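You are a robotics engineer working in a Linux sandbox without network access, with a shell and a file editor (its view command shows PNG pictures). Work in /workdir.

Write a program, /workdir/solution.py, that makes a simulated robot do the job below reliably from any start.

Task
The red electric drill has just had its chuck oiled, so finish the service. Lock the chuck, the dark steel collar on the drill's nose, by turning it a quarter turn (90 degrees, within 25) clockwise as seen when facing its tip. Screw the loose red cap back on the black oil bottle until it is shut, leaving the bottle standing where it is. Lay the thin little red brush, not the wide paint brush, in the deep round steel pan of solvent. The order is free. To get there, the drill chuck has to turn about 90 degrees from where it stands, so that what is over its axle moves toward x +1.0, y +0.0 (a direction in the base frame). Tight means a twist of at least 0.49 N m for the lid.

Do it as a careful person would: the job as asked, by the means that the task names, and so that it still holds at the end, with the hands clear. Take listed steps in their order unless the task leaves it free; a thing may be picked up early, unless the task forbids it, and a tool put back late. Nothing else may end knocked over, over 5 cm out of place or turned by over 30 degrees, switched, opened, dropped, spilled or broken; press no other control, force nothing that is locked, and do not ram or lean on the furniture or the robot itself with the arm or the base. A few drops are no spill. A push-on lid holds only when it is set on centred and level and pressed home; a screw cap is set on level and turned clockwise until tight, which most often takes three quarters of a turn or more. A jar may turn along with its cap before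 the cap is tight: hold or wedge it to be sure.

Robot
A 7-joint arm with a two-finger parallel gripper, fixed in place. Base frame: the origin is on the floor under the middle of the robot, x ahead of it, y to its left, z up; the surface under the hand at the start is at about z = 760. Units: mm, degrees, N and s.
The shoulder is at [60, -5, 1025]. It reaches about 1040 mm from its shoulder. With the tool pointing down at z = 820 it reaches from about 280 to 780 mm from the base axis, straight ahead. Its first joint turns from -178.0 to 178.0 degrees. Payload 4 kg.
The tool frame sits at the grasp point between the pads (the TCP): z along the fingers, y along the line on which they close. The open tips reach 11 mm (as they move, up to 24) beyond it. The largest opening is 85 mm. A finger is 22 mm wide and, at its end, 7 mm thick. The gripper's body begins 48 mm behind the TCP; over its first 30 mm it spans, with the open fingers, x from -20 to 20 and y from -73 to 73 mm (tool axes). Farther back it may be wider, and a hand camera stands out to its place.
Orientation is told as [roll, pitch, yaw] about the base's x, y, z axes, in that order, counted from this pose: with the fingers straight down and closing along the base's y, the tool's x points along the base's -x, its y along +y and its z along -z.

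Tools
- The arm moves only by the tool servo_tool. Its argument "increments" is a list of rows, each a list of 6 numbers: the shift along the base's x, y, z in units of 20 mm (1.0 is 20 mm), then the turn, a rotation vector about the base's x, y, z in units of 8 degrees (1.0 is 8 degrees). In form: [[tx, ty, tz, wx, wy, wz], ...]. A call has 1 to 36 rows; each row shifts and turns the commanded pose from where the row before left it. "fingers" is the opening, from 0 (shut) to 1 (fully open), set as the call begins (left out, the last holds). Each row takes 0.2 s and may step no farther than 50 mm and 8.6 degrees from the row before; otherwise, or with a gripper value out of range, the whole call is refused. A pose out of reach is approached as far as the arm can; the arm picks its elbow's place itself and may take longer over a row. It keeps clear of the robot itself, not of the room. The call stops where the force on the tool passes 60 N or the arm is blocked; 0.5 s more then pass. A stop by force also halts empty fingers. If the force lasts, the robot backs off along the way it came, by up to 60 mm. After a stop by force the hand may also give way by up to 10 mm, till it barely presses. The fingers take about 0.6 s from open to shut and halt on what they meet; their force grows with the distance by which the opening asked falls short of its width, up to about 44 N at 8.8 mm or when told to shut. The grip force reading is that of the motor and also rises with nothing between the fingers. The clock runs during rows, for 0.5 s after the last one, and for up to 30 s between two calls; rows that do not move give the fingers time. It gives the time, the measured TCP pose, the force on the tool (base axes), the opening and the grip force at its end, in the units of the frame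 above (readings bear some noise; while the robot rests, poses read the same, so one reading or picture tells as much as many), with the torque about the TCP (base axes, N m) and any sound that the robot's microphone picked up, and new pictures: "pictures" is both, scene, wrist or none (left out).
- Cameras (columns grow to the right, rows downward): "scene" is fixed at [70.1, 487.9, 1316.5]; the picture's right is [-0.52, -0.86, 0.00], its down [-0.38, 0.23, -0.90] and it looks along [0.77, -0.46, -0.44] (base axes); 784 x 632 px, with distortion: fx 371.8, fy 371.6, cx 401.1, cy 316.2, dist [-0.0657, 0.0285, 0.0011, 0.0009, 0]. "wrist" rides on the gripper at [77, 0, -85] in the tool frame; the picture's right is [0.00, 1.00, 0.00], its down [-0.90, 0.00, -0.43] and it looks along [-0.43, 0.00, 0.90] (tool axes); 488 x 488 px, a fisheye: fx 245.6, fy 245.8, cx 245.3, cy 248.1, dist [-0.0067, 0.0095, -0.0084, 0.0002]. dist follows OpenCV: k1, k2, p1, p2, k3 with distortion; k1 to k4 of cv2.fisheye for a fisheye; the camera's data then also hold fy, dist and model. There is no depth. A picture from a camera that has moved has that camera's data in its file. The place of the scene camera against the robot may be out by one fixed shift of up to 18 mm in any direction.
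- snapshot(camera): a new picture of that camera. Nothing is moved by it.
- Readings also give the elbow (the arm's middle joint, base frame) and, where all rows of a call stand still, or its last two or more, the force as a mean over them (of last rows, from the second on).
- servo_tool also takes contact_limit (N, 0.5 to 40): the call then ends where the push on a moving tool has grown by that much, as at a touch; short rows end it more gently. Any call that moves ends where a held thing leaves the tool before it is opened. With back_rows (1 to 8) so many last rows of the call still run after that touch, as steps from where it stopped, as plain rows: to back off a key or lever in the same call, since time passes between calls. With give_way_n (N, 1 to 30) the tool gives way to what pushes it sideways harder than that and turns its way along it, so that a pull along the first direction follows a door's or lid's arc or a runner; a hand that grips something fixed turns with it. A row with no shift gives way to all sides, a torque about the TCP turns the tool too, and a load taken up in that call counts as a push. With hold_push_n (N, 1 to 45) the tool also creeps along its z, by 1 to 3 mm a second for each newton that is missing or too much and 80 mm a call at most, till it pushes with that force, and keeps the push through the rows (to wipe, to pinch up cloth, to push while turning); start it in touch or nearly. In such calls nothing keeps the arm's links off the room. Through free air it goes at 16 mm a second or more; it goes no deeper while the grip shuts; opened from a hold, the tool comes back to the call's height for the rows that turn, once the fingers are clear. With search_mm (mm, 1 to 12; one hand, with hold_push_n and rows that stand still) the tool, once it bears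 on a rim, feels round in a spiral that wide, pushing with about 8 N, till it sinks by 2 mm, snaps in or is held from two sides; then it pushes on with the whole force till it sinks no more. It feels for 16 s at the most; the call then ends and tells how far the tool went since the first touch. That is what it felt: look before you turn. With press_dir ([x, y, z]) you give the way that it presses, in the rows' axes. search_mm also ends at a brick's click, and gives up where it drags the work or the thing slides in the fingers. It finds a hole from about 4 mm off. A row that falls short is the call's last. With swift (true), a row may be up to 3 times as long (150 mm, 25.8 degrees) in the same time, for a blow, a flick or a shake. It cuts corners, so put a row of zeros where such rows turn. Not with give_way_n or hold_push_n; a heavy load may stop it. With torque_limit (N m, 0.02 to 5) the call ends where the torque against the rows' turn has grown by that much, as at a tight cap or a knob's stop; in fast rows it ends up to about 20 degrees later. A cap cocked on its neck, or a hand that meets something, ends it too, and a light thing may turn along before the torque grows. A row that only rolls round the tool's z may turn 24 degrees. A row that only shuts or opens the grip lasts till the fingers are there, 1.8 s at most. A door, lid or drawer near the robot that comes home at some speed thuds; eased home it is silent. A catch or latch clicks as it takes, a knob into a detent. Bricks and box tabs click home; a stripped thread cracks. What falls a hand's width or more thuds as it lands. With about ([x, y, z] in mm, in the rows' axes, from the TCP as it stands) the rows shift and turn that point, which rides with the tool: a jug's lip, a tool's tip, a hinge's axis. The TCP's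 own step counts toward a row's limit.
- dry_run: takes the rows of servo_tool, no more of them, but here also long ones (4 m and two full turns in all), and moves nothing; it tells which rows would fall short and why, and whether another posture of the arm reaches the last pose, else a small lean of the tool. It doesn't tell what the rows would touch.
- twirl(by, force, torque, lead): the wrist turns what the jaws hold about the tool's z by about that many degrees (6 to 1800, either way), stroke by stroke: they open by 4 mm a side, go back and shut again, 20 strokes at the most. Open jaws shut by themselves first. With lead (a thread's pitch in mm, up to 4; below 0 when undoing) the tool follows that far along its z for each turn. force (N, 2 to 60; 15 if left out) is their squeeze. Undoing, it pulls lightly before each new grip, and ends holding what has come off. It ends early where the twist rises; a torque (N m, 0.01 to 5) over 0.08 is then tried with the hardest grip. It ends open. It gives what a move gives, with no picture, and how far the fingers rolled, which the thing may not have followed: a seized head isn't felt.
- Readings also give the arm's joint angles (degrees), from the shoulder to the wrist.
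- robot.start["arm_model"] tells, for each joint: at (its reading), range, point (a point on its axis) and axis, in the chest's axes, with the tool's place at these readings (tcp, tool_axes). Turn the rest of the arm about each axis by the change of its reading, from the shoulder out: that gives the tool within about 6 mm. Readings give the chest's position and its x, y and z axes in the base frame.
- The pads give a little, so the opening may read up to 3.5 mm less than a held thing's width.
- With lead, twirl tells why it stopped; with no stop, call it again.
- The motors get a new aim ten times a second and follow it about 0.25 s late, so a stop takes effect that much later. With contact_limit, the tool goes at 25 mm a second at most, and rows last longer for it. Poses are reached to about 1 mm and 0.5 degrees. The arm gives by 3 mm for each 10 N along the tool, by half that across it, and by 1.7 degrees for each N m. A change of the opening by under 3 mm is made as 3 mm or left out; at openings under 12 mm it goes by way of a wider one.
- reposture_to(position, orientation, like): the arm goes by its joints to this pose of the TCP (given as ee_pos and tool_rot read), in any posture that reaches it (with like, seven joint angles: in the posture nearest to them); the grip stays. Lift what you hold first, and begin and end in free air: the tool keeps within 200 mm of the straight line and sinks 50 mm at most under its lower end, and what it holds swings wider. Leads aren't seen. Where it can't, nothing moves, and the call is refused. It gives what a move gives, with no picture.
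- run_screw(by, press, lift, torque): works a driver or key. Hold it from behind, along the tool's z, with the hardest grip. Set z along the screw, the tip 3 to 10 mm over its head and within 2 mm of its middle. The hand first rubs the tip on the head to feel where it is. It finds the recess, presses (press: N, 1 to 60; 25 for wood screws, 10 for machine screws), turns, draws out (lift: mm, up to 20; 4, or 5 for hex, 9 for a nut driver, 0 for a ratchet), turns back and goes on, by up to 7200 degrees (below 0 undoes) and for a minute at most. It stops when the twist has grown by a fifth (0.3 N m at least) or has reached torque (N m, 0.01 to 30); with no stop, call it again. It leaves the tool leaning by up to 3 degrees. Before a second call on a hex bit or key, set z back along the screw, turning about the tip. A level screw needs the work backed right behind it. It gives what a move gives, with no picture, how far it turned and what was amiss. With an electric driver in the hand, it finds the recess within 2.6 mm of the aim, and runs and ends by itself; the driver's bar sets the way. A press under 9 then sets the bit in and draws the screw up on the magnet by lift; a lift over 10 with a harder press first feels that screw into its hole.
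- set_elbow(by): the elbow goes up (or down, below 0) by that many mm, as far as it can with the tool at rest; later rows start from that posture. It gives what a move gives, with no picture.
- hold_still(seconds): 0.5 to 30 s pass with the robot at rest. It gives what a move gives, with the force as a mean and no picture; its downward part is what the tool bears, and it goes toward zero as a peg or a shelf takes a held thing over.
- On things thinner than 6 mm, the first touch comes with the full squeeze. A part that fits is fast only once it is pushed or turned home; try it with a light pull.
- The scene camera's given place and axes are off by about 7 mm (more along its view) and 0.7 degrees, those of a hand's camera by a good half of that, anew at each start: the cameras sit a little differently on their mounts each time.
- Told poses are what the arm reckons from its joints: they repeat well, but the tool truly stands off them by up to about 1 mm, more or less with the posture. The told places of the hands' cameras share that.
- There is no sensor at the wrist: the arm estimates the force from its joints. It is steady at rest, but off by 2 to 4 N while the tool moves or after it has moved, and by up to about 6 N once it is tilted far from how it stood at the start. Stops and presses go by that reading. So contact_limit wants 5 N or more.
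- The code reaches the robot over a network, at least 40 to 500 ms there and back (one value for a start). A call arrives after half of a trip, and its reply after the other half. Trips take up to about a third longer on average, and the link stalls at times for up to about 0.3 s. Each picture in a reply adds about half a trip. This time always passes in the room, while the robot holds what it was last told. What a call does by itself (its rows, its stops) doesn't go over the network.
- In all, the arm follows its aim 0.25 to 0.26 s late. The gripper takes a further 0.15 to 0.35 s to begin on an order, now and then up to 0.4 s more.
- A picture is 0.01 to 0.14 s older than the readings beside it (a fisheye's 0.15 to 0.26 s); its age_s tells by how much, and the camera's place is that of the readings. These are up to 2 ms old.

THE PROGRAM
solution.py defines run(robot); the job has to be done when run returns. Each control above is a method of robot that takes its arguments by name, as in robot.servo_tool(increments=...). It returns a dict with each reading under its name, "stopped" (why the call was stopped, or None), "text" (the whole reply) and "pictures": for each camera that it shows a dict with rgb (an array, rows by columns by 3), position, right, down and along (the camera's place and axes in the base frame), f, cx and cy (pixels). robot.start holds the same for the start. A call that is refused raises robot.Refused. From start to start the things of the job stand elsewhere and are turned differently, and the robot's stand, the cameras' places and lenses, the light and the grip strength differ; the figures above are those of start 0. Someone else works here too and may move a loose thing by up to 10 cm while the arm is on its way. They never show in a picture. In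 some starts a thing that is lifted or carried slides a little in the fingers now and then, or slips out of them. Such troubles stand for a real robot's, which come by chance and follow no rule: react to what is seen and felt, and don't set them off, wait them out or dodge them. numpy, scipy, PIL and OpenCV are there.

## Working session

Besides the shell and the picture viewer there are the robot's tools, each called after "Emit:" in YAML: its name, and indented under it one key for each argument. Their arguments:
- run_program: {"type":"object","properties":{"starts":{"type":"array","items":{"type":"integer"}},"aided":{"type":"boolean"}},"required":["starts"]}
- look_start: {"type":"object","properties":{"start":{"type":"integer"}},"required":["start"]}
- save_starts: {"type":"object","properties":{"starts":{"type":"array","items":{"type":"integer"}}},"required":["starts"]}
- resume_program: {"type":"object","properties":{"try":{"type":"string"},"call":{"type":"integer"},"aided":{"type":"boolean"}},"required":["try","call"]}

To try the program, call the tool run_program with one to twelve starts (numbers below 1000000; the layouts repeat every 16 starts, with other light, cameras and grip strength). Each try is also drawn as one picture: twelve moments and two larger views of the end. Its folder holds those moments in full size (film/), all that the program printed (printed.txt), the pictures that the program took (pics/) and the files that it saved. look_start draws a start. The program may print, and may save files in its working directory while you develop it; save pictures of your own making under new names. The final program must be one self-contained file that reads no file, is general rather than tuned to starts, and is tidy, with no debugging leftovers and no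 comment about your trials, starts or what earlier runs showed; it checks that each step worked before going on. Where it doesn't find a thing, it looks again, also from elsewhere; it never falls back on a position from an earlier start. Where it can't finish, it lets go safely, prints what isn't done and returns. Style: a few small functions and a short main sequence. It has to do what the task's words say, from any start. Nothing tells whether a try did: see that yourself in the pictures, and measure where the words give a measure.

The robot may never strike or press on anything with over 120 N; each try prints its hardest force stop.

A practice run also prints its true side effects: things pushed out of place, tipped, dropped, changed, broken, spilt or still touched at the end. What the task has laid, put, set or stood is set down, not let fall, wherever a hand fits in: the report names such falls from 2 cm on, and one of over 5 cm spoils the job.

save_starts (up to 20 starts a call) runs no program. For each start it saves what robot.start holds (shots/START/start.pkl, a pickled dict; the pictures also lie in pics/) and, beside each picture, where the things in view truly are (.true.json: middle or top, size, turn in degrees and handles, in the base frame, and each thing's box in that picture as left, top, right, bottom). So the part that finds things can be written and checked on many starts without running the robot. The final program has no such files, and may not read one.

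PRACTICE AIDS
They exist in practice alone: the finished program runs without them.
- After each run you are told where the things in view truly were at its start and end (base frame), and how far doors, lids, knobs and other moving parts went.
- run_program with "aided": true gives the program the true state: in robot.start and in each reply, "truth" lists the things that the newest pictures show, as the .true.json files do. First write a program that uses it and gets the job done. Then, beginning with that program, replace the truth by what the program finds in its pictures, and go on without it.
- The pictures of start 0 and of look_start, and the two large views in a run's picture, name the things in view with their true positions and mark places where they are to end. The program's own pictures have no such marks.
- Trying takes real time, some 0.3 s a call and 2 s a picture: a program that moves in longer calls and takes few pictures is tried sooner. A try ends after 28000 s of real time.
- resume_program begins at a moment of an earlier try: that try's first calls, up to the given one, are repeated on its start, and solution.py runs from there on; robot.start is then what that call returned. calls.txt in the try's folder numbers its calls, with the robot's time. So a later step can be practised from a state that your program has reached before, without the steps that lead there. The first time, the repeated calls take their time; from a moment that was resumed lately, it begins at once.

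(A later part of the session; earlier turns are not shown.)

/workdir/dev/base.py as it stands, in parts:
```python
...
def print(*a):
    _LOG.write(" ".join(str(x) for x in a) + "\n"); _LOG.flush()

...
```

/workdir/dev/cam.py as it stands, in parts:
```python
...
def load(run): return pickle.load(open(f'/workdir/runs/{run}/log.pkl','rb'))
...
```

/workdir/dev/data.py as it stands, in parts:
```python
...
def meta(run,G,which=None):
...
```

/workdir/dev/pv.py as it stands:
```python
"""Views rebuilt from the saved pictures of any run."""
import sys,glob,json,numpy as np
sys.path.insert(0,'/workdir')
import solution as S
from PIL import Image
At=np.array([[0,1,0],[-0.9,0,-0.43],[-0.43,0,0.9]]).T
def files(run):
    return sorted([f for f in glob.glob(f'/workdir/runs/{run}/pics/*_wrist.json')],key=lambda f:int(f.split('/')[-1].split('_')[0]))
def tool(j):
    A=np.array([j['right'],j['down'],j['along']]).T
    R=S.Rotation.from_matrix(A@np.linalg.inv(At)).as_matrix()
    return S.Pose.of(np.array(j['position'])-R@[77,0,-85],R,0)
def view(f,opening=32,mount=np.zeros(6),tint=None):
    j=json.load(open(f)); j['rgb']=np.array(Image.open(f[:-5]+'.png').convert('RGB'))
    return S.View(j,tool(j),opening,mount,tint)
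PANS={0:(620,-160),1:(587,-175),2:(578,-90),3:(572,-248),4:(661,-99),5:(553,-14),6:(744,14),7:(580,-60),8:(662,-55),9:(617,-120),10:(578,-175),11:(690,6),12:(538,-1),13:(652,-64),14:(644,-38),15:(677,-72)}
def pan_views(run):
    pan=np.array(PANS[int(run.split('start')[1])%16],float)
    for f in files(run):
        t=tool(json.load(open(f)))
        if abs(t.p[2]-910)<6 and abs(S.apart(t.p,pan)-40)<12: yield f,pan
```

Emit:
run_program:
  starts: [0,1,2,3,4,5,6,7]
  aided: true

```text
start 0: the program ran to its end; ended at 485 s after 294 calls; force stops 0; side effects: none; picture: runs/026_start0/film.png
truly, at the start (base frame, mm): drill chuck middle [650.0, 381.0, 793.0], turned to -0.0 degrees (shut 0.0, open 360.0); motor oil bottle middle [647.0, 230.0, 871.0], turned 16.0 degrees; small grease brush middle [392.0, 156.0, 765.0], turned 169.0 degrees; parts wash pan middle [620.0, -160.0, 798.0], turned -24.0 degrees
truly, at the end (base frame, mm): drill chuck middle [649.0, 380.0, 793.0], turned to -90.9 degrees (shut 0.0, open 360.0); motor oil bottle middle [649.0, 225.0, 871.0], turned 14.0 degrees; parts wash pan middle [620.0, -160.0, 798.0], turned -24.0 degrees; lid middle [649.0, 225.0, 976.0], turned -27.0 degrees
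truly, parts that move: drill chuck turns from 0 (shut) to 360 (open) degrees: -0 at the start, -90.9 to -0 on the way, -90.9 at the end; drill trigger slides from 0 (shut) to 6 (open) mm: -0 at the start, -0 to -0 on the way, -0 at the end; roller lever turns from 0 (shut) to 18 (open) degrees: 0.1 at the start, 0.1 to 0.1 on the way, 0.1 at the end; selector wheel turns from -36 (shut) to 36 (open) degrees: 0 at the start, 0 to 0 on the way, 0 at the end; lever roller turns from 0 (shut) to 360 (open) degrees: 0.1 at the start, 0.1 to 0.1 on the way, 0.1 at the end
shut_bottle: the cap does not go onto the neck
The service is finished.

start 1: the program ran to its end; ended at 891 s after 422 calls; force stops 0; side effects: motor oil tipped; spilled 560 ml or g; motor oil was pushed out of place; something was spilt; picture: runs/026_start1/film.png
truly, at the start (base frame, mm): drill chuck middle [650.0, 381.0, 793.0], turned to -0.0 degrees (shut 0.0, open 360.0); motor oil bottle middle [615.0, 203.0, 871.0], turned -27.0 degrees; small grease brush middle [403.0, 273.0, 765.0], turned -178.0 degrees; parts wash pan middle [587.0, -175.0, 798.0], turned -27.0 degrees; lid middle [420.0, 380.0, 771.0], turned -90.0 degrees
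truly, at the end (base frame, mm): drill chuck middle [645.0, 386.0, 793.0], turned to -168.6 degrees (shut 0.0, open 360.0); motor oil bottle middle [557.0, 81.0, 789.0], turned -26.0 degrees; parts wash pan middle [587.0, -175.0, 798.0], turned -27.0 degrees
truly, parts that move: drill chuck turns from 0 (shut) to 360 (open) degrees: -0 at the start, -168.8 to -0 on the way, -168.6 at the end; drill trigger slides from 0 (shut) to 6 (open) mm: -0 at the start, -0 to -0 on the way, -0 at the end; roller lever turns from 0 (shut) to 18 (open) degrees: 0.1 at the start, 0.1 to 0.1 on the way, 0.1 at the end; selector wheel turns from -36 (shut) to 36 (open) degrees: 0 at the start, 0 to 0 on the way, 0 at the end; lever roller turns from 0 (shut) to 360 (open) degrees: 0.1 at the start, 0.1 to 0.1 on the way, 0.1 at the end
shut_bottle: dropped
shut_bottle: the fingers closed to 32 mm and not on the cap
shut_bottle: the fingers closed to 0 mm and not on the cap
shut_bottle: the bottle is nowhere to be seen
shut_bottle: the bottle is nowhere to be seen
lock_chuck: a move was cut short: stopped in row 7: the torque grew by the amount asked; the commanded pose is now the measured one
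Not done: the bottle is not shut

start 2: the program ran to its end; ended at 1124 s after 539 calls; force stops 0; side effects: none; picture: runs/026_start2/film.png
truly, at the start (base frame, mm): drill chuck middle [600.0, 331.0, 793.0], turned to -0.0 degrees (shut 0.0, open 360.0); motor oil bottle middle [570.0, 171.0, 871.0], turned -112.0 degrees; small grease brush middle [423.0, 207.0, 765.0], turned 77.0 degrees; parts wash pan middle [578.0, -90.0, 798.0], turned -13.0 degrees
truly, at the end (base frame, mm): drill chuck middle [600.0, 331.0, 793.0], turned to -0.0 degrees (shut 0.0, open 360.0); motor oil bottle middle [570.0, 171.0, 871.0], turned -112.0 degrees; parts wash pan middle [578.0, -90.0, 798.0], turned -13.0 degrees
truly, parts that move: drill chuck turns from 0 (shut) to 360 (open) degrees: -0 at the start, -0 to -0 on the way, -0 at the end; drill trigger slides from 0 (shut) to 6 (open) mm: -0 at the start, -0 to -0 on the way, -0 at the end; roller lever turns from 0 (shut) to 18 (open) degrees: 0.1 at the start, 0.1 to 0.1 on the way, 0.1 at the end; selector wheel turns from -36 (shut) to 36 (open) degrees: 0 at the start, 0 to 0 on the way, 0 at the end; lever roller turns from 0 (shut) to 360 (open) degrees: 0.1 at the start, 0.1 to 0.1 on the way, 0.1 at the end
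shut_bottle: dropped
shut_bottle: the cap is not where it was
shut_bottle: the fingers closed to 0 mm and not on the cap
shut_bottle: the fingers closed to 0 mm and not on the cap
shut_bottle: the fingers closed to 0 mm and not on the cap
lock_chuck: the chuck is not where it was
lock_chuck: the chuck is not where it was
lock_chuck: the chuck is not where it was
lock_chuck: the chuck is not where it was
lock_chuck: the chuck is not where it was
soak_brush: something is in the way of the brush
soak_brush: something is in the way of the brush
soak_brush: something is in the way of the brush
soak_brush: something is in the way of the brush
Not done: the bottle is not shut; the chuck is not locked

start 3: the program ran to its end; ended at 528 s after 293 calls; force stops 0; side effects: none; picture: runs/026_start3/film.png
truly, at the start (base frame, mm): drill chuck middle [650.0, 331.0, 793.0], turned to -0.0 degrees (shut 0.0, open 360.0); motor oil bottle middle [602.0, 206.0, 871.0], turned 85.0 degrees; small grease brush middle [626.0, 49.0, 765.0], turned -168.0 degrees; parts wash pan middle [572.0, -248.0, 798.0], turned 174.0 degrees
truly, at the end (base frame, mm): drill chuck middle [649.0, 330.0, 793.0], turned to -90.4 degrees (shut 0.0, open 360.0); motor oil bottle middle [602.0, 206.0, 871.0], turned 85.0 degrees; parts wash pan middle [572.0, -248.0, 798.0], turned 174.0 degrees
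truly, parts that move: drill chuck turns from 0 (shut) to 360 (open) degrees: -0 at the start, -90.7 to -0 on the way, -90.4 at the end; drill trigger slides from 0 (shut) to 6 (open) mm: -0 at the start, -0 to -0 on the way, -0 at the end; roller lever turns from 0 (shut) to 18 (open) degrees: 0.1 at the start, 0.1 to 0.1 on the way, 0.1 at the end; selector wheel turns from -36 (shut) to 36 (open) degrees: 0 at the start, 0 to 0 on the way, 0 at the end; lever roller turns from 0 (shut) to 360 (open) degrees: 0.1 at the start, 0.1 to 0.1 on the way, 0.1 at the end
shut_bottle: dropped
shut_bottle: the fingers closed to 0 mm and not on the cap
shut_bottle: the fingers closed to 0 mm and not on the cap
shut_bottle: the fingers closed to 0 mm and not on the cap
shut_bottle: the fingers closed to 0 mm and not on the cap
Not done: the bottle is not shut

start 4: the program ran to its end; ended at 744 s after 409 calls; force stops 1, the hardest at 60 N; side effects: grease brush was dropped, not set down; small grease brush was let fall 12 cm into its place; picture: runs/026_start4/film.png
truly, at the start (base frame, mm): drill chuck middle [700.0, 331.0, 793.0], turned to -0.0 degrees (shut 0.0, open 360.0); motor oil bottle middle [638.0, 149.0, 871.0], turned -73.0 degrees; small grease brush middle [429.0, 183.0, 765.0], turned -133.0 degrees; parts wash pan middle [661.0, -99.0, 798.0], turned 159.0 degrees; lid middle [470.0, 330.0, 771.0], turned -90.0 degrees
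truly, at the end (base frame, mm): drill chuck middle [699.0, 330.0, 793.0], turned to -89.8 degrees (shut 0.0, open 360.0); motor oil bottle middle [630.0, 184.0, 871.0], turned -69.0 degrees; small grease brush middle [645.0, 54.0, 765.0], turned -149.0 degrees; parts wash pan middle [662.0, -100.0, 798.0], turned 159.0 degrees; lid middle [630.0, 184.0, 976.0], turned -7.0 degrees
truly, parts that move: drill chuck turns from 0 (shut) to 360 (open) degrees: -0 at the start, -89.8 to -0 on the way, -89.8 at the end; drill trigger slides from 0 (shut) to 6 (open) mm: -0 at the start, -0 to -0 on the way, -0 at the end; roller lever turns from 0 (shut) to 18 (open) degrees: 0.1 at the start, 0.1 to 0.1 on the way, 0.1 at the end; selector wheel turns from -36 (shut) to 36 (open) degrees: 0 at the start, 0 to 0 on the way, 0 at the end; lever roller turns from 0 (shut) to 360 (open) degrees: 0.1 at the start, 0.1 to 0.1 on the way, 0.1 at the end
soak_brush: dropped
soak_brush: something is in the way of the brush
soak_brush: a move was cut short: stopped in row 26: the force on the tool passed its limit at 60 N (the readings are from after the stop); the commanded pose is now the measured one
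soak_brush: something is in the way of the brush
soak_brush: something is in the way of the brush
Not done: the brush is not in the pan

start 5: the program ran to its end; ended at 474 s after 269 calls; force stops 0; side effects: none; picture: runs/026_start5/film.png
truly, at the start (base frame, mm): drill chuck middle [600.0, 381.0, 793.0], turned to -0.0 degrees (shut 0.0, open 360.0); motor oil bottle middle [627.0, 270.0, 871.0], turned -10.0 degrees; small grease brush middle [360.0, 319.0, 765.0], turned -13.0 degrees; parts wash pan middle [553.0, -14.0, 798.0], turned -75.0 degrees
truly, at the end (base frame, mm): drill chuck middle [600.0, 381.0, 793.0], turned to -93.8 degrees (shut 0.0, open 360.0); motor oil bottle middle [627.0, 270.0, 871.0], turned -10.0 degrees; parts wash pan middle [553.0, -14.0, 798.0], turned -75.0 degrees
truly, parts that move: drill chuck turns from 0 (shut) to 360 (open) degrees: -0 at the start, -93.8 to 0.7 on the way, -93.8 at the end; drill trigger slides from 0 (shut) to 6 (open) mm: -0 at the start, -0 to -0 on the way, -0 at the end; roller lever turns from 0 (shut) to 18 (open) degrees: 0.1 at the start, 0.1 to 0.1 on the way, 0.1 at the end; lever roller turns from 0 (shut) to 360 (open) degrees: 0.1 at the start, 0.1 to 0.1 on the way, 0.1 at the end; selector wheel turns from -36 (shut) to 36 (open) degrees: 0 at the start, 0 to 0 on the way, 0 at the end
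shut_bottle: dropped
shut_bottle: the cap is not where it was
shut_bottle: the cap is not where it was
shut_bottle: the cap is not where it was
shut_bottle: the cap is not where it was
Not done: the bottle is not shut

start 6: the program ran to its end; ended at 579 s after 339 calls; force stops 0; side effects: small grease brush was let fall 4 cm into its place; picture: runs/026_start6/film.png
truly, at the start (base frame, mm): drill chuck middle [650.0, 331.0, 793.0], turned to -0.0 degrees (shut 0.0, open 360.0); motor oil bottle middle [562.0, 226.0, 871.0], turned -71.0 degrees; small grease brush middle [358.0, -168.0, 765.0], turned -73.0 degrees; parts wash pan middle [744.0, 14.0, 798.0], turned -179.0 degrees; lid middle [420.0, 330.0, 771.0], turned -90.0 degrees
truly, at the end (base frame, mm): drill chuck middle [650.0, 330.0, 793.0], turned to -90.2 degrees (shut 0.0, open 360.0); motor oil bottle middle [562.0, 226.0, 871.0], turned -71.0 degrees; parts wash pan middle [744.0, 14.0, 798.0], turned -179.0 degrees
truly, parts that move: drill chuck turns from 0 (shut) to 360 (open) degrees: -0 at the start, -90.2 to -0 on the way, -90.2 at the end; drill trigger slides from 0 (shut) to 6 (open) mm: -0 at the start, -0 to -0 on the way, -0 at the end; roller lever turns from 0 (shut) to 18 (open) degrees: 0.1 at the start, 0.1 to 0.1 on the way, 0.1 at the end; selector wheel turns from -36 (shut) to 36 (open) degrees: 0 at the start, 0 to 0 on the way, 0 at the end; lever roller turns from 0 (shut) to 360 (open) degrees: 0.1 at the start, 0.1 to 0.1 on the way, 0.1 at the end
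shut_bottle: dropped
shut_bottle: the cap is not where it was
shut_bottle: the cap is not where it was
shut_bottle: the cap is not where it was
shut_bottle: the cap is not where it was
soak_brush: the brush does not get down to the pan's floor
Not done: the bottle is not shut

start 7: the program ran to its end; ended at 671 s after 398 calls; force stops 0; side effects: grease brush was dropped, not set down; picture: runs/026_start7/film.png
truly, at the start (base frame, mm): drill chuck middle [600.0, 381.0, 793.0], turned to -0.0 degrees (shut 0.0, open 360.0); motor oil bottle middle [664.0, 208.0, 871.0], turned -174.0 degrees; small grease brush middle [362.0, 248.0, 765.0], turned 72.0 degrees; parts wash pan middle [580.0, -60.0, 798.0], turned -38.0 degrees
truly, at the end (base frame, mm): drill chuck middle [599.0, 380.0, 793.0], turned to -94.7 degrees (shut 0.0, open 360.0); motor oil bottle middle [665.0, 207.0, 871.0], turned -173.0 degrees; small grease brush middle [598.0, 104.0, 810.0], turned 68.0 degrees; parts wash pan middle [580.0, -60.0, 798.0], turned -38.0 degrees; lid middle [665.0, 207.0, 976.0], turned 27.0 degrees
truly, parts that move: drill chuck turns from 0 (shut) to 360 (open) degrees: -0 at the start, -94.7 to -0 on the way, -94.7 at the end; drill trigger slides from 0 (shut) to 6 (open) mm: -0 at the start, -0 to -0 on the way, -0 at the end; roller lever turns from 0 (shut) to 18 (open) degrees: 0.1 at the start, 0.1 to 0.1 on the way, 0.1 at the end; selector wheel turns from -36 (shut) to 36 (open) degrees: 0 at the start, 0 to 0 on the way, 0 at the end; lever roller turns from 0 (shut) to 360 (open) degrees: 0.1 at the start, 0.1 to 0.1 on the way, 0.1 at the end
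soak_brush: dropped
soak_brush: the brush does not stay in one place
soak_brush: the brush does not stay in one place
soak_brush: the brush does not stay in one place
soak_brush: the brush does not stay in one place
Not done: the brush is not in the pan
```

```bash
cd /workdir && for r in 1 2 3; do echo "=== $r"; dev/lg 026_start$r 170 | awk '/# dropped/{p=1} p' | grep -v ' pic ' | head -62; done
```

```text
=== 1
 111.5 # dropped [('motor oil bottle', [615.0, 203.0, 871.0], 0), ('small grease brush', [403.0, 273.0, 765.0], 0), ('lid', [625.0, 339.0, 780.0], 90)]
 111.5 TROUBLE dropped
 142.6 locate bottle 6 [615.  204.  152.2] 0.67 0.4
 142.6 locate cap 6 [ 6.283e+02  3.483e+02 -6.000e-01] 0.69 0.27
 142.6 locate chuck 6 [650.7 384.6  89.5] 0.75 0.22
 142.6 locate pan 6 [ 588.5 -174.9    1.1] 0.88 0.33
 142.6 locate brush 6 [424.1 275.7   1.6] 0.77 0.25
 171.8 locate bottle 4 [615.2 204.1 152.6] 0.77 0.52
 171.8 top False [615.2 203.7 971.8] 0.63
 181.9 locate cap 1 [621.3 337.5  -2.3] 0.77 0.3
 185.5 locate cap 1 [6.202e+02 3.340e+02 5.000e-01] 0.77 0.27
 185.5 side 0.48 0.27 [624. 340.  85.]
 185.5 tip 54 0
 194.9 TROUBLE the fingers closed to 32 mm and not on the cap
 230.2 locate bottle 6 [615.  204.  152.2] 0.68 0.4
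 230.2 locate cap 6 [632.  346.3  -1.5] 0.67 0.26
 230.2 locate chuck 6 [646.7 387.4  87.5] 0.76 0.21
 230.2 locate pan 6 [ 5.887e+02 -1.748e+02  4.000e-01] 0.88 0.34
 230.2 locate brush 6 [424.6 275.9   1.6] 0.77 0.28
 258.6 locate bottle 4 [615.2 204.  152.6] 0.77 0.52
 258.6 top False [615.2 203.6 971.7] 0.63
 268.2 locate cap 1 [624.7 335.    1.7] 0.77 0.31
 271.8 locate cap 1 [624.7 338.    0.7] 0.77 0.27
 271.8 side 0.49 0.26 [628. 338.  84.]
 271.8 tip 54 0
 299.5 locate cap 1 [620.2 345.    5.2] 0.77 0.3
 302.8 locate cap 1 [620.2 344.6  -0.7] 0.77 0.29
 302.8 side 0.43 0.29 [623. 346.  57.]
 302.8 tip 25 0
 311.6 TROUBLE the fingers closed to 0 mm and not on the cap
 345.6 locate bottle 6 [256.1  72.1  32.5] 0.4 0.08
 345.6 locate cap 6 [628.6 355.1  -1.4] 0.84 0.37
 345.6 locate chuck 6 [646.5 387.3  87.4] 0.71 0.23
 345.6 locate pan 6 [ 588.9 -174.8   -0.8] 0.75 0.32
 345.6 locate brush 6 [424.3 275.9   1.5] 0.78 0.26
 387.3 locate bottle 6 [255.4  71.4  32.3] 0.4 0.08
 387.3 locate cap 6 [628.8 355.2  -1.5] 0.85 0.37
 387.3 locate chuck 6 [646.5 387.2  87.4] 0.71 0.23
 387.3 locate pan 6 [ 5.888e+02 -1.748e+02  5.000e-01] 0.75 0.32
 387.3 locate brush 6 [424.5 275.9   1.5] 0.78 0.26
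 430.0 locate bottle 6 [249.7 158.9  45.7] 0.43 0.08
 430.0 locate cap 6 [629.2 351.6  -0.8] 0.86 0.39
 430.0 locate chuck 6 [646.1 386.8  87. ] 0.75 0.25
 430.0 locate pan 6 [ 587.7 -174.7    1. ] 0.68 0.23
 430.0 locate brush 6 [424.2 275.1   2. ] 0.81 0.41
 472.4 locate bottle 6 [256.3 -26.4  58.5] 0.39 0.08
 472.4 locate cap 6 [629.1 355.9   0.7] 0.78 0.36
 472.4 locate chuck 6 [647.  385.3  87.3] 0.59 0.14
 472.4 locate pan 6 [ 588.7 -175.     2.3] 0.7 0.42
 472.4 locate brush 6 [424.7 276.    2. ] 0.75 0.28
 472.4 TROUBLE the bottle is nowhere to be seen
 518.3 locate bottle 6 [244.9  65.4  28.4] 0.39 0.09
 518.3 locate cap 6 [6.291e+02 3.549e+02 5.000e-01] 0.85 0.37
 518.3 locate chuck 6 [646.8 387.2  87.4] 0.71 0.23
 518.3 locate pan 6 [ 589.  -175.     1.8] 0.75 0.32
 518.3 locate brush 6 [424.7 275.8   1.5] 0.78 0.26
 562.8 locate bottle 6 [251.2  81.3   6.6] 0.4 0.08
 562.8 locate cap 6 [628.9 354.6   0.8] 0.85 0.38
 562.8 locate chuck 6 [646.8 387.1  87.5] 0.7 0.24
 562.8 locate pan 6 [ 589.  -175.1    1.4] 0.75 0.32
 562.8 locate brush 6 [425.1 275.7   1.6] 0.78 0.26
 607.5 locate bottle 6 [250.8 159.6  46.6] 0.42 0.09
=== 2
 113.4 # dropped [('motor oil bottle', [570.0, 171.0, 871.0], 0), ('small grease brush', [423.0, 207.0, 765.0], 0), ('lid', [841.0, 20.0, 780.0], 90)]
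 113.4 TROUBLE dropped
 143.2 locate bottle 6 [570.5 170.9  68. ] 0.69 0.46
 143.2 locate cap 6 [8.505e+02 1.600e+01 8.000e-01] 0.81 0.32
 143.2 locate chuck 6 [601.3 332.5  89.9] 0.8 0.26
 143.2 locate pan 6 [578.8 -91.2   1.8] 0.88 0.38
 143.2 locate brush 6 [418.6 186.3  76.9] 0.85 0.32
 172.5 locate bottle 4 [570.7 170.2  67.4] 0.79 0.47
 172.5 top False [570.  170.9 972.4] 0.56
 181.9 locate cap 1 [841.2  15.8   0.9] 0.65 0.23
 185.2 locate cap 1 [842.3  15.    2. ] 0.74 0.26
 185.2 side 0.5 0.26 [843.  18. -28.]
 185.2 tip 151 0
 213.2 locate cap 1 [7.87e+02 4.47e+01 6.00e-01] 0.42 0.23
 213.2 TROUBLE the cap is not where it was
 247.9 locate bottle 6 [570.5 170.8  67.8] 0.69 0.47
 247.9 locate cap 6 [ 7.903e+02  4.450e+01 -1.000e-01] 0.94 0.59
 247.9 locate chuck 6 [601.1 332.7  89.8] 0.8 0.3
 247.9 locate pan 6 [579.  -91.    2.5] 0.88 0.44
 247.9 locate brush 6 [418.9 186.1  76.9] 0.86 0.43
 276.8 locate bottle 4 [570.7 170.4  67.4] 0.79 0.47
 276.8 top False [570.7 170.4 972.5] 0.56
 285.4 locate cap 1 [ 7.89e+02  4.34e+01 -6.00e-01] 0.69 0.51
 285.4 side 0.35 0.51 [790.  46.  48.]
 285.4 inside 0.46
 285.4 tip 97 0
 314.2 TROUBLE the fingers closed to 0 mm and not on the cap
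 348.1 locate bottle 6 [570.2 170.9  68.2] 0.69 0.45
 348.1 locate cap 6 [778.1  73.7   1. ] 0.94 0.51
 348.1 locate chuck 6 [600.5 331.9  89.8] 0.81 0.26
 348.1 locate pan 6 [578.5 -91.1  -1.1] 0.87 0.38
 348.1 locate brush 6 [418.3 186.1  76.9] 0.85 0.32
 376.8 locate bottle 4 [570.4 170.2  67.1] 0.8 0.47
 376.8 top False [570.7 170.4 972.5] 0.56
 385.5 locate cap 1 [778.3  73.    1.1] 0.7 0.5
 385.5 side 0.34 0.5 [779.  76.  45.]
 385.5 inside 0.44
 385.5 tip 94 0
 411.8 TROUBLE the fingers closed to 0 mm and not on the cap
 445.7 locate bottle 6 [570.6 171.   67.8] 0.73 0.43
 445.7 locate cap 6 [7.750e+02 1.071e+02 7.000e-01] 0.94 0.51
 445.7 locate chuck 6 [600.9 332.6  89.7] 0.8 0.27
 445.7 locate pan 6 [578.7 -91.    2.2] 0.88 0.39
 445.7 locate brush 6 [418.4 186.1  77.1] 0.84 0.28
 475.3 locate bottle 4 [571.  170.6  67.3] 0.79 0.46
 475.3 top False [571.1 170.6 972.2] 0.55
 485.2 locate cap 1 [774.1 106.   -1.5] 0.73 0.51
 485.2 side 0.34 0.51 [774. 108.  60.]
 485.2 inside 0.47
 485.2 tip 72 0
 491.8 TROUBLE the fingers closed to 0 mm and not on the cap
 525.2 locate bottle 6 [571.1 171.1  67.8] 0.74 0.43
 525.2 locate cap 6 [775.5 107.4   1.5] 0.94 0.52
 525.2 locate chuck 6 [601.5 333.1  89.8] 0.8 0.27
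 525.2 locate pan 6 [578.8 -90.9   2.4] 0.89 0.37
 525.2 locate brush 6 [418.9 186.7  76.9] 0.84 0.27
 539.2 locate chuck 1 [586.4 206.7 325.8] 0.3 0.16
 539.2 TROUBLE the chuck is not where it was
 575.7 locate bottle 6 [570.9 171.2  67.6] 0.74 0.44
 575.7 locate cap 6 [7.754e+02 1.074e+02 6.000e-01] 0.95 0.61
 575.7 locate chuck 6 [601.5 333.2  89.8] 0.79 0.27
 575.7 locate pan 6 [578.9 -90.9   1.5] 0.89 0.41
=== 3
  99.2 # dropped [('motor oil bottle', [602.0, 206.0, 871.0], 0), ('small grease brush', [626.0, 49.0, 765.0], 0), ('lid', [873.0, 97.0, 771.0], 180)]
  99.2 TROUBLE dropped
 128.3 locate bottle 6 [601.  206.9  85.1] 0.63 0.45
 128.3 locate cap 6 [ 8.728e+02  9.830e+01 -2.000e-01] 0.92 0.48
 128.3 locate chuck 6 [648.6 334.9  89.3] 0.77 0.23
 128.3 locate pan 6 [ 571.9 -247.6    0.6] 0.87 0.29
 128.3 locate brush 6 [645.3  54.5  12. ] 0.76 0.37
 155.2 locate bottle 4 [601.5 206.5  84.9] 0.79 0.52
 155.2 top False [601.8 206.2 972.9] 0.63
 163.2 locate cap 1 [ 8.735e+02  9.520e+01 -4.000e-01] 0.73 0.44
 163.2 side 0.26 0.44 [876.  97. -24.]
 163.2 inside 0.45
 163.2 tip 53 0
 169.8 TROUBLE the fingers closed to 0 mm and not on the cap
 200.6 locate bottle 6 [601.  206.9  85. ] 0.63 0.45
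 200.6 locate cap 6 [ 8.729e+02  9.820e+01 -2.000e-01] 0.92 0.47
 200.6 locate chuck 6 [648.5 334.9  89.3] 0.77 0.22
 200.6 locate pan 6 [ 571.7 -247.6   -0.8] 0.87 0.28
 200.6 locate brush 6 [645.3  54.5  12.1] 0.76 0.38
 227.2 locate bottle 4 [601.5 206.4  84.9] 0.79 0.51
 227.2 top False [601.8 206.2 973.1] 0.64
 235.7 locate cap 1 [8.735e+02 9.520e+01 7.000e-01] 0.73 0.44
 235.7 side 0.26 0.44 [875.  97. -22.]
 235.7 inside 0.45
 235.7 tip 53 0
 243.9 TROUBLE the fingers closed to 0 mm and not on the cap
 274.7 locate bottle 6 [601.2 206.8  84.9] 0.64 0.45
 274.7 locate cap 6 [8.73e+02 9.82e+01 5.00e-01] 0.92 0.48
 274.7 locate chuck 6 [648.5 334.7  89.2] 0.77 0.23
 274.7 locate pan 6 [ 572.  -247.8    2.3] 0.87 0.28
 274.7 locate brush 6 [645.5  54.3  12.2] 0.76 0.37
 301.4 locate bottle 4 [601.8 206.4  84.9] 0.79 0.51
 301.4 top False [602.  206.1 973.2] 0.63
 309.7 locate cap 1 [873.6  95.3  -0. ] 0.71 0.44
 309.7 side 0.26 0.44 [876.  98. -16.]
 309.7 inside 0.43
 309.7 tip 53 0
 316.4 TROUBLE the fingers closed to 0 mm and not on the cap
 347.3 locate bottle 6 [601.1 206.7  85.2] 0.64 0.45
 347.3 locate cap 6 [873.   98.1  -0.9] 0.92 0.48
 347.3 locate chuck 6 [648.6 335.   89.2] 0.77 0.22
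 347.3 locate pan 6 [ 5.719e+02 -2.478e+02  2.000e-01] 0.87 0.28
 347.3 locate brush 6 [645.7  54.4  12.1] 0.76 0.37
 373.1 locate bottle 4 [601.6 206.4  84.9] 0.79 0.52
 373.1 top False [601.9 206.2 972.7] 0.65
 382.8 locate cap 1 [ 8.736e+02  9.520e+01 -5.000e-01] 0.73 0.44
 382.8 side 0.26 0.44 [875.  97. -31.]
 382.8 inside 0.46
 382.8 tip 53 0
 389.6 TROUBLE the fingers closed to 0 mm and not on the cap
 420.3 locate bottle 6 [601.2 206.8  85.2] 0.64 0.44
 420.3 locate cap 6 [873.3  98.2  -0.9] 0.92 0.47
 420.3 locate chuck 6 [648.7 334.8  89.2] 0.77 0.23
 420.3 locate pan 6 [ 5.721e+02 -2.479e+02  3.000e-01] 0.87 0.28
 420.3 locate brush 6 [646.1  54.5  12. ] 0.76 0.38
 439.1 locate chuck 1 [649.9 330.9  89.5] 0.75 0.37
 439.1 stroke 8 -30 30
 455.8 chuck 29.8
 467.6 chuck 59.8
 474.8 chuck 89.9
 480.6 locate chuck 1 [648.6 329.4  89.3] 0.75 0.33
 488.8 locate pan 1 [ 572.  -248.9   -0.6] 0.71 0.5
```

View /workdir/runs/026_start1/film.png

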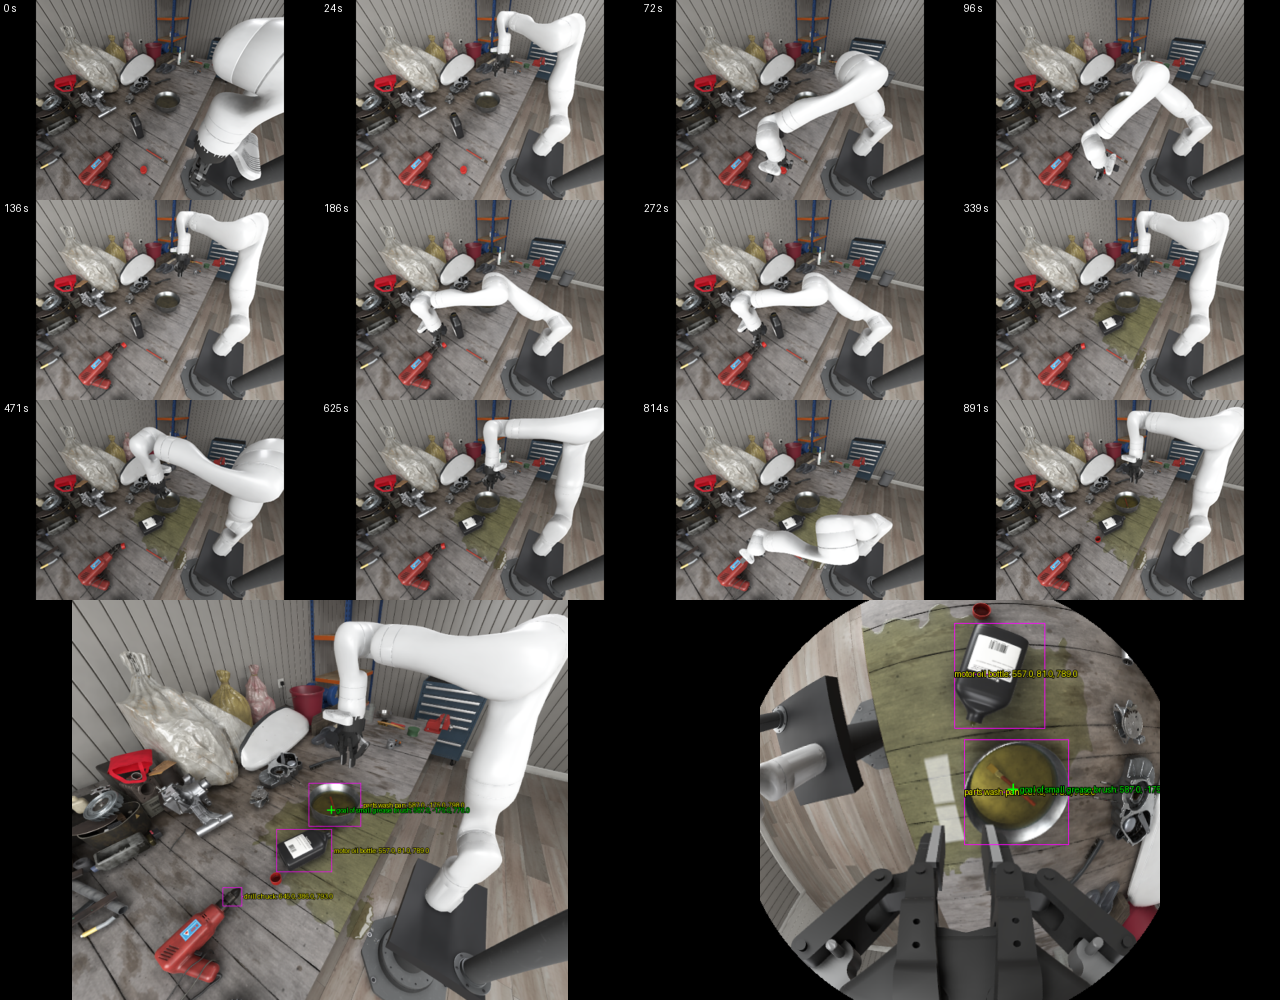

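```bash
cd /workdir && cat runs/020_start4217/printed.txt; sed -n 50,66p runs/020_start4217/calls.txt; cat > /tmp/q.py <<'EOF'
import sys; sys.path.insert(0,'/workdir/dev')
from pv import *
F=files('020_start4217')
for i,f in enumerate(F[:27]):
    t=tool(json.load(open(f)))
    if i>10: print(i,f[-16:],t.p.round(),round(t.yaw))
EOF
python3 /tmp/q.py; grep -l "leaves\|left the\|no longer" runs/*/log.txt runs/*/printed.txt; cat dev/slides.py | head -30
```

```text
shut_bottle: a move was cut short: stopped in row 15: the held thing left the tool; the commanded pose is now the measured one
The service is finished.
50 91.5 s servo_tool
51 93.4 s servo_tool
52 94.5 s servo_tool
53 94.8 s snapshot
54 99.0 s servo_tool
55 100.5 s servo_tool
56 101.7 s servo_tool
57 103.9 s servo_tool
58 105.0 s servo_tool
59 105.4 s snapshot
60 109.5 s servo_tool
61 110.5 s servo_tool
62 110.9 s snapshot
63 114.4 s servo_tool
64 115.5 s servo_tool
65 115.8 s snapshot
66 119.0 s servo_tool
11 s/044_wrist.json [471. 430. 860.] -74
12 s/066_wrist.json [472. 430. 784.] 16
13 s/074_wrist.json [ 521.  122. 1100.] -15
14 s/077_wrist.json [ 481.   30. 1098.] -90
15 s/081_wrist.json [ 440.  328. 1129.] -140
16 s/085_wrist.json [ 460.   99. 1138.] -175
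17 s/088_wrist.json [ 478. -160. 1129.] 160
18 s/092_wrist.json [ 520.  220. 1099.] 90
19 s/096_wrist.json [ 634.  229. 1034.] 65
20 s/099_wrist.json [ 594.  213. 1033.] 155
21 s/103_wrist.json [ 609.  173. 1034.] -116
22 s/106_wrist.json [ 650.  189. 1034.] -25
23 s/111_wrist.json [563. 283. 859.] -91
24 s/131_wrist.json [563. 284. 784.] -1
25 s/135_wrist.json [ 650.  188. 1033.] -25
26 s/138_wrist.json [ 623.  202. 1028.] -25
runs/020_start4217/printed.txt
import sys; sys.path.insert(0,'/workdir/dev')
from data import *
exec(src('head','arm'))
for run in sys.argv[1:]:
  print(run)
  for i,s in enumerate(pickle.load(open(f'/workdir/runs/{run}/meta.pkl','rb'))):
    r=R0();r.start=s['reply'];a=Arm(r)
    for n,w in (('lid',39),('small grease brush',10)):
        t=s['truth'].get(n)
        if t and abs(a.width-w)<3:
            d=(np.array(t['centre'])-a.pose.p)@a.pose.R
            if np.linalg.norm(d)<60: print('  ',i,'t',s['reply']['time_s'],n[-5:],d.round(1),'tilt',t.get('tilt'),'yaw',round(wrap(t['yaw']-a.pose.yaw)),'lean',a.pose.lean.round(0),'z',a.pose.p[2])
```

```bash
cd /workdir && echo "== chuck in 1"; awk '$1>770 && $1<860' runs/026_start1/log.txt | cut -c1-210 | grep -v locate | head -60
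```

```text
== chuck in 1
 771.4   [372] 10  p [460.1, 99.8, 1139.5] [1.8, 21.8, -174.8] F [0.8, 1.6, -0.4] Tz 0.13 w 49.2 g 0.0 j7 -18.2  
 772.5   [373] 1  p [460.4, 100.1, 1139.4] [1.9, 21.8, -174.7] F [1.1, 2.1, 0.3] Tz 0.06 w 49.2 g 0.0 j7 -18.2  
 772.5   [374] pic 97 bottle[557, 81, 789]/-26.0 lid[576, 252, 771]/129.0 chuck[646, 387, 793]/-139.3 brush[403, 273, 765]/-178.0 pan[587, -175, 798]/-27.0
 775.9   [375] 10  p [479.6, -160.0, 1128.7] [0.1, -0.3, 160.0] F [0.7, 1.1, 0.2] Tz 0.21 w 49.2 g 0.1 j7 20.2  
 776.9   [376] 1  p [479.6, -159.9, 1128.7] [0.1, -0.2, 160.0] F [0.7, 1.0, 0.3] Tz 0.21 w 49.2 g 0.0 j7 20.2  
 776.9   [377] pic 98 bottle[557, 81, 789]/-26.0 chuck[646, 387, 793]/-139.3 brush[403, 273, 765]/-178.0 pan[587, -175, 798]/-27.0
 781.3   [378] 14  p [520.0, 220.6, 1098.3] [-0.2, 20.2, 90.1] F [0.3, -1.4, 2.0] Tz 0.15 w 49.2 g 0.0 j7 -92.3  
 782.4   [379] 1  p [520.0, 220.2, 1098.5] [-0.2, 20.1, 90.2] F [0.2, -1.3, 2.0] Tz 0.17 w 49.2 g 0.0 j7 -92.2  
 782.4   [380] pic 99 bottle[557, 81, 789]/-26.0 lid[576, 252, 771]/129.0 chuck[646, 387, 793]/-139.3 brush[403, 273, 765]/-178.0 pan[587, -175, 798]/-27.0
 792.5   [381] 1 {'fingers': 0.61} p [520.0, 220.2, 1098.4] [-0.2, 20.1, 90.2] F [0.2, -1.2, 1.9] Tz 0.17 w 52.4 g 0.0 j7 -92.2  
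 800.0   [382] 32  p [611.1, 394.8, 928.5] [15.2, 0.0, -91.9] F [1.3, 2.6, -0.3] Tz 0.15 w 52.4 g 0.1 j7 62.4  
 801.0   [383] 1  p [611.3, 394.4, 928.8] [15.2, 0.0, -91.9] F [1.3, 2.6, -0.4] Tz 0.16 w 52.4 g 0.0 j7 62.4  
 801.0   [384] pic 100 bottle[557, 81, 789]/-26.0 lid[576, 252, 771]/129.0 chuck[646, 387, 793]/-139.3 brush[403, 273, 765]/-178.0 pan[587, -175, 798]/-27.0
 801.0 stroke 0 -30 30
 804.1   [385] 3  p [632.9, 393.2, 846.1] [15.2, 0.1, -91.9] F [1.7, 1.4, 1.4] Tz 0.11 w 52.4 g 0.2 j7 64.5  
 808.3   [386] 16 {'contact_limit': 6} p [644.2, 393.2, 800.8] [14.8, -0.2, -91.6] F [0.7, 0.0, 0.8] Tz 0.27 w 52.4 g 0.1 j7 64.9  
 809.9   [387] 4  p [641.1, 393.7, 801.3] [30.0, 0.2, -91.6] F [0.5, 0.6, -1.9] Tz 0.22 w 52.4 g 0.0 j7 61.0  
 811.0   [388] 1  p [641.5, 392.3, 800.5] [29.9, 0.1, -91.6] F [2.2, 1.2, -0.5] Tz 0.09 w 52.4 g 0.0 j7 61.1  
 812.0   [389] 1  p [641.3, 392.5, 800.7] [30.2, -0.2, -92.2] F [0.9, -0.2, -0.9] Tz 0.1 w 52.4 g 0.0 j7 61.2  
 813.1   [390] 1  p [641.5, 393.5, 801.3] [29.9, 0.1, -91.6] F [1.6, -0.9, -0.3] Tz 0.22 w 52.4 g 0.0 j7 62.0  
 814.1   [391] 1  p [640.5, 393.1, 800.3] [29.9, 0.1, -91.6] F [1.9, -0.1, -1.5] Tz 0.35 w 52.4 g 0.1 j7 62.0  
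 815.1   [392] 1  p [642.0, 392.9, 801.3] [30.2, -0.3, -91.6] F [0.8, 0.7, -1.5] Tz 0.1 w 52.4 g 0.1 j7 61.7  
 816.6   [393] 1 {'fingers': 0.0} p [642.0, 392.7, 801.1] [30.2, -0.3, -91.6] F [1.0, 1.0, -1.1] Tz 0.02 w 35.1 g 40.2 j7 61.7  
 818.8   [394] 7 {'torque_limit': 0.6} p [645.4, 392.0, 802.8] [-0.1, -0.4, -91.6] F [-2.6, -0.8, 0.8] Tz 0.33 w 34.8 g 39.7 j7 62.7  
 818.8 chuck 88.0
 820.2   [395] 1 {'fingers': 0.61} p [646.0, 391.9, 801.6] [0.0, 0.1, -91.9] F [1.9, 1.0, 0.0] Tz 0.11 w 52.4 g 0.0 j7 62.8  
 821.9   [396] 4  p [644.7, 393.2, 803.5] [14.9, -0.1, -91.8] F [1.0, 0.0, 0.4] Tz 0.13 w 52.4 g 0.1 j7 65.1  
 823.8   [397] 4  p [609.0, 393.6, 926.6] [15.1, 0.0, -91.8] F [1.6, 0.6, -1.3] Tz 0.2 w 52.4 g 0.0 j7 63.1  
 824.8   [398] 1  p [609.3, 394.0, 926.2] [15.0, -0.1, -91.8] F [2.1, 0.7, -0.8] Tz 0.21 w 52.4 g 0.0 j7 63.0  
 824.8   [399] pic 101 bottle[557, 81, 789]/-26.0 lid[576, 252, 771]/129.0 chuck[645, 386, 793]/-168.6 brush[403, 273, 765]/-178.0 pan[587, -175, 798]/-27.0
 832.7   [400] 28  p [597.5, -213.9, 909.5] [0.2, 0.0, -78.3] F [0.3, 1.5, 0.5] Tz 0.2 w 52.4 g 0.0 j7 140.5  
 833.8   [401] 1  p [596.7, -214.2, 909.5] [0.2, 0.0, -78.3] F [1.5, 1.9, 0.0] Tz 0.16 w 52.4 g 0.0 j7 140.6  
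 833.8   [402] pic 102 bottle[557, 81, 789]/-26.0 chuck[645, 386, 793]/-168.6 brush[403, 273, 765]/-178.0 pan[587, -175, 798]/-27.0
 836.3   [403] 1 {'fingers': 0.38} p [596.7, -214.2, 909.5] [0.2, 0.0, -78.3] F [1.6, 1.9, -0.2] Tz 0.13 w 32.5 g 0.1 j7 140.6  
 842.3   [404] 26  p [424.3, 276.3, 891.5] [0.0, 0.1, 1.4] F [-0.2, 0.5, -0.3] Tz 0.23 w 32.5 g 0.1 j7 151.1  
 843.4   [405] 1  p [424.6, 276.4, 892.0] [0.0, 0.0, 1.5] F [0.1, 0.9, -0.8] Tz 0.18 w 32.5 g 0.1 j7 151.1  
 843.4   [406] pic 103 bottle[557, 81, 789]/-26.0 lid[576, 252, 771]/129.0 chuck[645, 386, 793]/-168.6 brush[403, 273, 765]/-178.0 pan[587, -175, 798]/-27.0
 843.4 brush grip [404.2 274.  782.2] 182 0 116
 847.8   [407] 14  p [404.8, 273.9, 857.7] [-0.2, 0.2, 1.9] F [0.2, 1.1, 0.2] Tz 0.25 w 32.5 g 0.1 j7 151.1  
 854.0   [408] 28 {'contact_limit': 6} p [404.3, 273.9, 782.9] [0.0, 0.0, 1.5] F [0.2, 0.7, 1.0] Tz 0.26 w 32.5 g 0.1 j7 151.5 stopped in row 27: the force on the tool changed by as much as was ask 
 855.1   [409] 1  p [404.6, 273.6, 785.3] [0.0, -0.1, 1.5] F [-0.3, 1.5, 0.3] Tz 0.24 w 32.5 g 0.1 j7 151.4  
 856.9   [410] 1 {'fingers': 0.0} p [404.6, 273.6, 785.1] [0.0, 0.0, 1.5] F [-0.4, 1.5, 0.5] Tz 0.23 w 10.1 g 39.6 j7 151.4  
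```

```bash
cd /workdir && echo "== chuck in 2"; awk '$1>525 && $1<580' runs/026_start2/log.txt | cut -c1-230 | head -24; grep -o "j7 [-0-9.]*" runs/026_start2/log.txt | tail -1; python3 - <<'EOF'
import pickle
m=pickle.load(open('/workdir/runs/026_start2/meta.pkl','rb'))
for x in m[::6]: print(x['reply']['time_s'],x['reply']['ee_pos'],x['reply']['joint angles'])
EOF
```

```text
== chuck in 2
 525.2   [266] 1  p [513.7, 160.1, 1105.5] [3.1, 16.4, 101.0] F [0.5, -0.2, -0.3] Tz 0.04 w 14.1 g 0.1 j7 -133.9  
 525.2   [267] pic 64 bottle[570, 171, 871]/-112.0 lid[773, 108, 771]/48.0 chuck[600, 331, 793]/-0.0 brush[423, 207, 765]/77.0 pan[578, -90, 798]/-13.0
 525.2 locate bottle 6 [571.1 171.1  67.8] 0.74 0.43
 525.2 locate cap 6 [775.5 107.4   1.5] 0.94 0.52
 525.2 locate chuck 6 [601.5 333.1  89.8] 0.8 0.27
 525.2 locate pan 6 [578.8 -90.9   2.4] 0.89 0.37
 525.2 locate brush 6 [418.9 186.7  76.9] 0.84 0.27
 536.3   [268] 1 {'fingers': 0.61} p [513.6, 160.1, 1105.5] [3.1, 16.4, 101.0] F [0.5, -0.4, -0.4] Tz 0.03 w 51.8 g 0.2 j7 -133.9  
 538.1   [269] 28  p [517.0, 169.5, 1099.9] [4.9, 14.8, 111.8] F [-2.1, -1.7, 0.2] Tz 0.05 w 51.8 g 0.0 j7 -125.6  
 539.2   [270] 1  p [517.0, 169.4, 1100.2] [4.8, 14.8, 111.7] F [-2.0, -1.6, 0.1] Tz 0.06 w 51.8 g 0.0 j7 -125.7  
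 539.2   [271] pic 65 bottle[570, 171, 871]/-112.0 lid[773, 108, 771]/48.0 chuck[600, 331, 793]/-0.0 brush[423, 207, 765]/77.0 pan[578, -90, 798]/-13.0
 539.2 locate chuck 1 [586.4 206.7 325.8] 0.3 0.16
 539.2 TROUBLE the chuck is not where it was
 542.1   [272] 1 {'fingers': 0.77} p [517.0, 169.4, 1100.1] [4.8, 14.8, 111.7] F [-2.1, -1.7, 0.0] Tz 0.06 w 65.9 g 0.1 j7 -125.7  
 549.8   [273] 34  p [520.0, 121.2, 1100.2] [0.0, 0.1, -15.0] F [-0.7, 1.3, 0.3] Tz 0.12 w 65.9 g 0.1 j7 114.0  
 550.8   [274] 1  p [520.0, 121.4, 1100.4] [0.0, 0.1, -15.0] F [-0.9, 1.4, 0.4] Tz 0.11 w 65.9 g 0.0 j7 114.0  
 550.8   [275] pic 66 bottle[570, 171, 871]/-112.0 lid[773, 108, 771]/48.0 chuck[600, 331, 793]/-0.0 brush[423, 207, 765]/77.0 pan[578, -90, 798]/-13.0
 555.3   [276] 15  p [480.2, 30.8, 1101.9] [0.3, 24.6, -89.7] F [1.0, 0.6, 2.4] Tz 0.0 w 65.9 g 0.0 j7 62.8  
 556.4   [277] 1  p [480.2, 30.9, 1101.9] [0.3, 24.5, -89.6] F [1.0, 0.7, 2.3] Tz 0.01 w 65.9 g 0.1 j7 62.8  
 556.4   [278] pic 67 bottle[570, 171, 871]/-112.0 chuck[600, 331, 793]/-0.0 brush[423, 207, 765]/77.0 pan[578, -90, 798]/-13.0
 560.4   [279] 12  p [446.5, 289.5, 1127.7] [-2.5, 3.0, -133.9] F [-0.4, -0.5, 0.7] Tz -0.05 w 65.9 g 0.2 j7 -19.2  
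 561.4   [280] 1  p [446.4, 289.4, 1127.7] [-2.5, 3.0, -133.9] F [-0.3, -0.4, 0.5] Tz -0.05 w 65.9 g 0.1 j7 -19.1  
 561.4   [281] pic 68 bottle[570, 171, 871]/-112.0 chuck[600, 331, 793]/-0.0 brush[423, 207, 765]/77.0 pan[578, -90, 798]/-13.0
 564.9   [282] 10  p [459.9, 99.5, 1141.2] [2.2, 21.9, -174.6] F [0.1, -0.4, 1.6] Tz -0.07 w 65.9 g 0.0 j7 -43.2  
j7 49.8
7.4 [519.6, 119.3, 1100.0] [12.9, 22.5, -2.1, 68.2, 0.5, 89.3, 150.2]
51.0 [584.7, 197.7, 1036.0] [44.4, 42.1, 55.0, 59.1, -33.4, 92.8, -116.2]
106.5 [597.7, 156.7, 1036.5] [7.9, 37.1, -17.8, 57.4, 10.8, 86.9, 130.9]
143.2 [520.3, 220.1, 1100.3] [51.8, 39.4, 42.2, 49.1, -6.5, 105.4, -106.8]
185.2 [841.4, 16.0, 861.2] [1.8, 68.6, 3.6, 24.4, -3.5, 72.9, 60.9]
242.4 [480.0, -160.4, 1131.0] [3.9, 20.8, 39.7, 69.0, -13.3, 94.7, 12.8]
285.4 [790.9, 44.7, 862.0] [5.0, 68.0, 8.2, 24.1, -7.4, 83.0, 61.9]
348.1 [520.5, 220.2, 1101.1] [61.5, 57.5, 102.3, 49.9, -47.8, 118.0, -81.7]
420.4 [520.6, 119.7, 1101.6] [37.2, 24.6, 38.1, 68.8, -14.8, 91.3, 162.8]
459.3 [583.7, 197.9, 1036.1] [171.2, -50.0, 107.0, 59.7, 47.7, 97.4, -164.2]
505.8 [479.2, 30.7, 1101.7] [118.0, -41.8, 87.6, 83.6, 19.7, 85.4, 64.2]
550.8 [520.0, 121.4, 1100.4] [154.7, -45.8, 88.3, 69.7, 47.9, 105.2, 114.0]
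589.0 [517.5, 170.1, 1101.0] [175.4, -47.2, 96.2, 61.7, 58.7, 117.3, -125.2]
626.1 [514.3, 160.5, 1105.0] [175.3, -45.6, 99.5, 61.4, 56.6, 117.4, -133.7]
671.6 [480.3, -160.1, 1130.9] [116.4, -42.1, 85.9, 69.7, 44.7, 107.6, -35.3]
718.3 [459.9, 100.0, 1141.2] [123.6, -30.2, 66.1, 96.2, 45.9, 84.3, -52.3]
763.1 [445.5, 287.7, 1127.9] [175.5, -40.0, 95.2, 65.9, 40.2, 101.9, -18.6]
825.0 [519.6, 118.3, 1100.4] [154.1, -46.5, 86.6, 70.0, 48.7, 105.8, 113.2]
863.6 [564.3, -53.4, 910.9] [134.3, -58.4, 99.2, 87.4, 57.9, 83.5, -107.1]
913.2 [480.4, -159.7, 1131.0] [116.1, -39.2, 90.9, 69.7, 40.9, 105.0, -32.4]
974.5 [445.9, 289.1, 1127.2] [175.4, -40.2, 94.7, 66.1, 40.5, 101.7, -19.8]
1034.5 [519.0, 118.7, 1100.1] [154.3, -46.2, 87.6, 69.8, 48.0, 105.6, 113.9]
1073.4 [564.8, -53.3, 910.7] [134.3, -58.6, 99.0, 87.3, 58.0, 83.7, -107.1]
```

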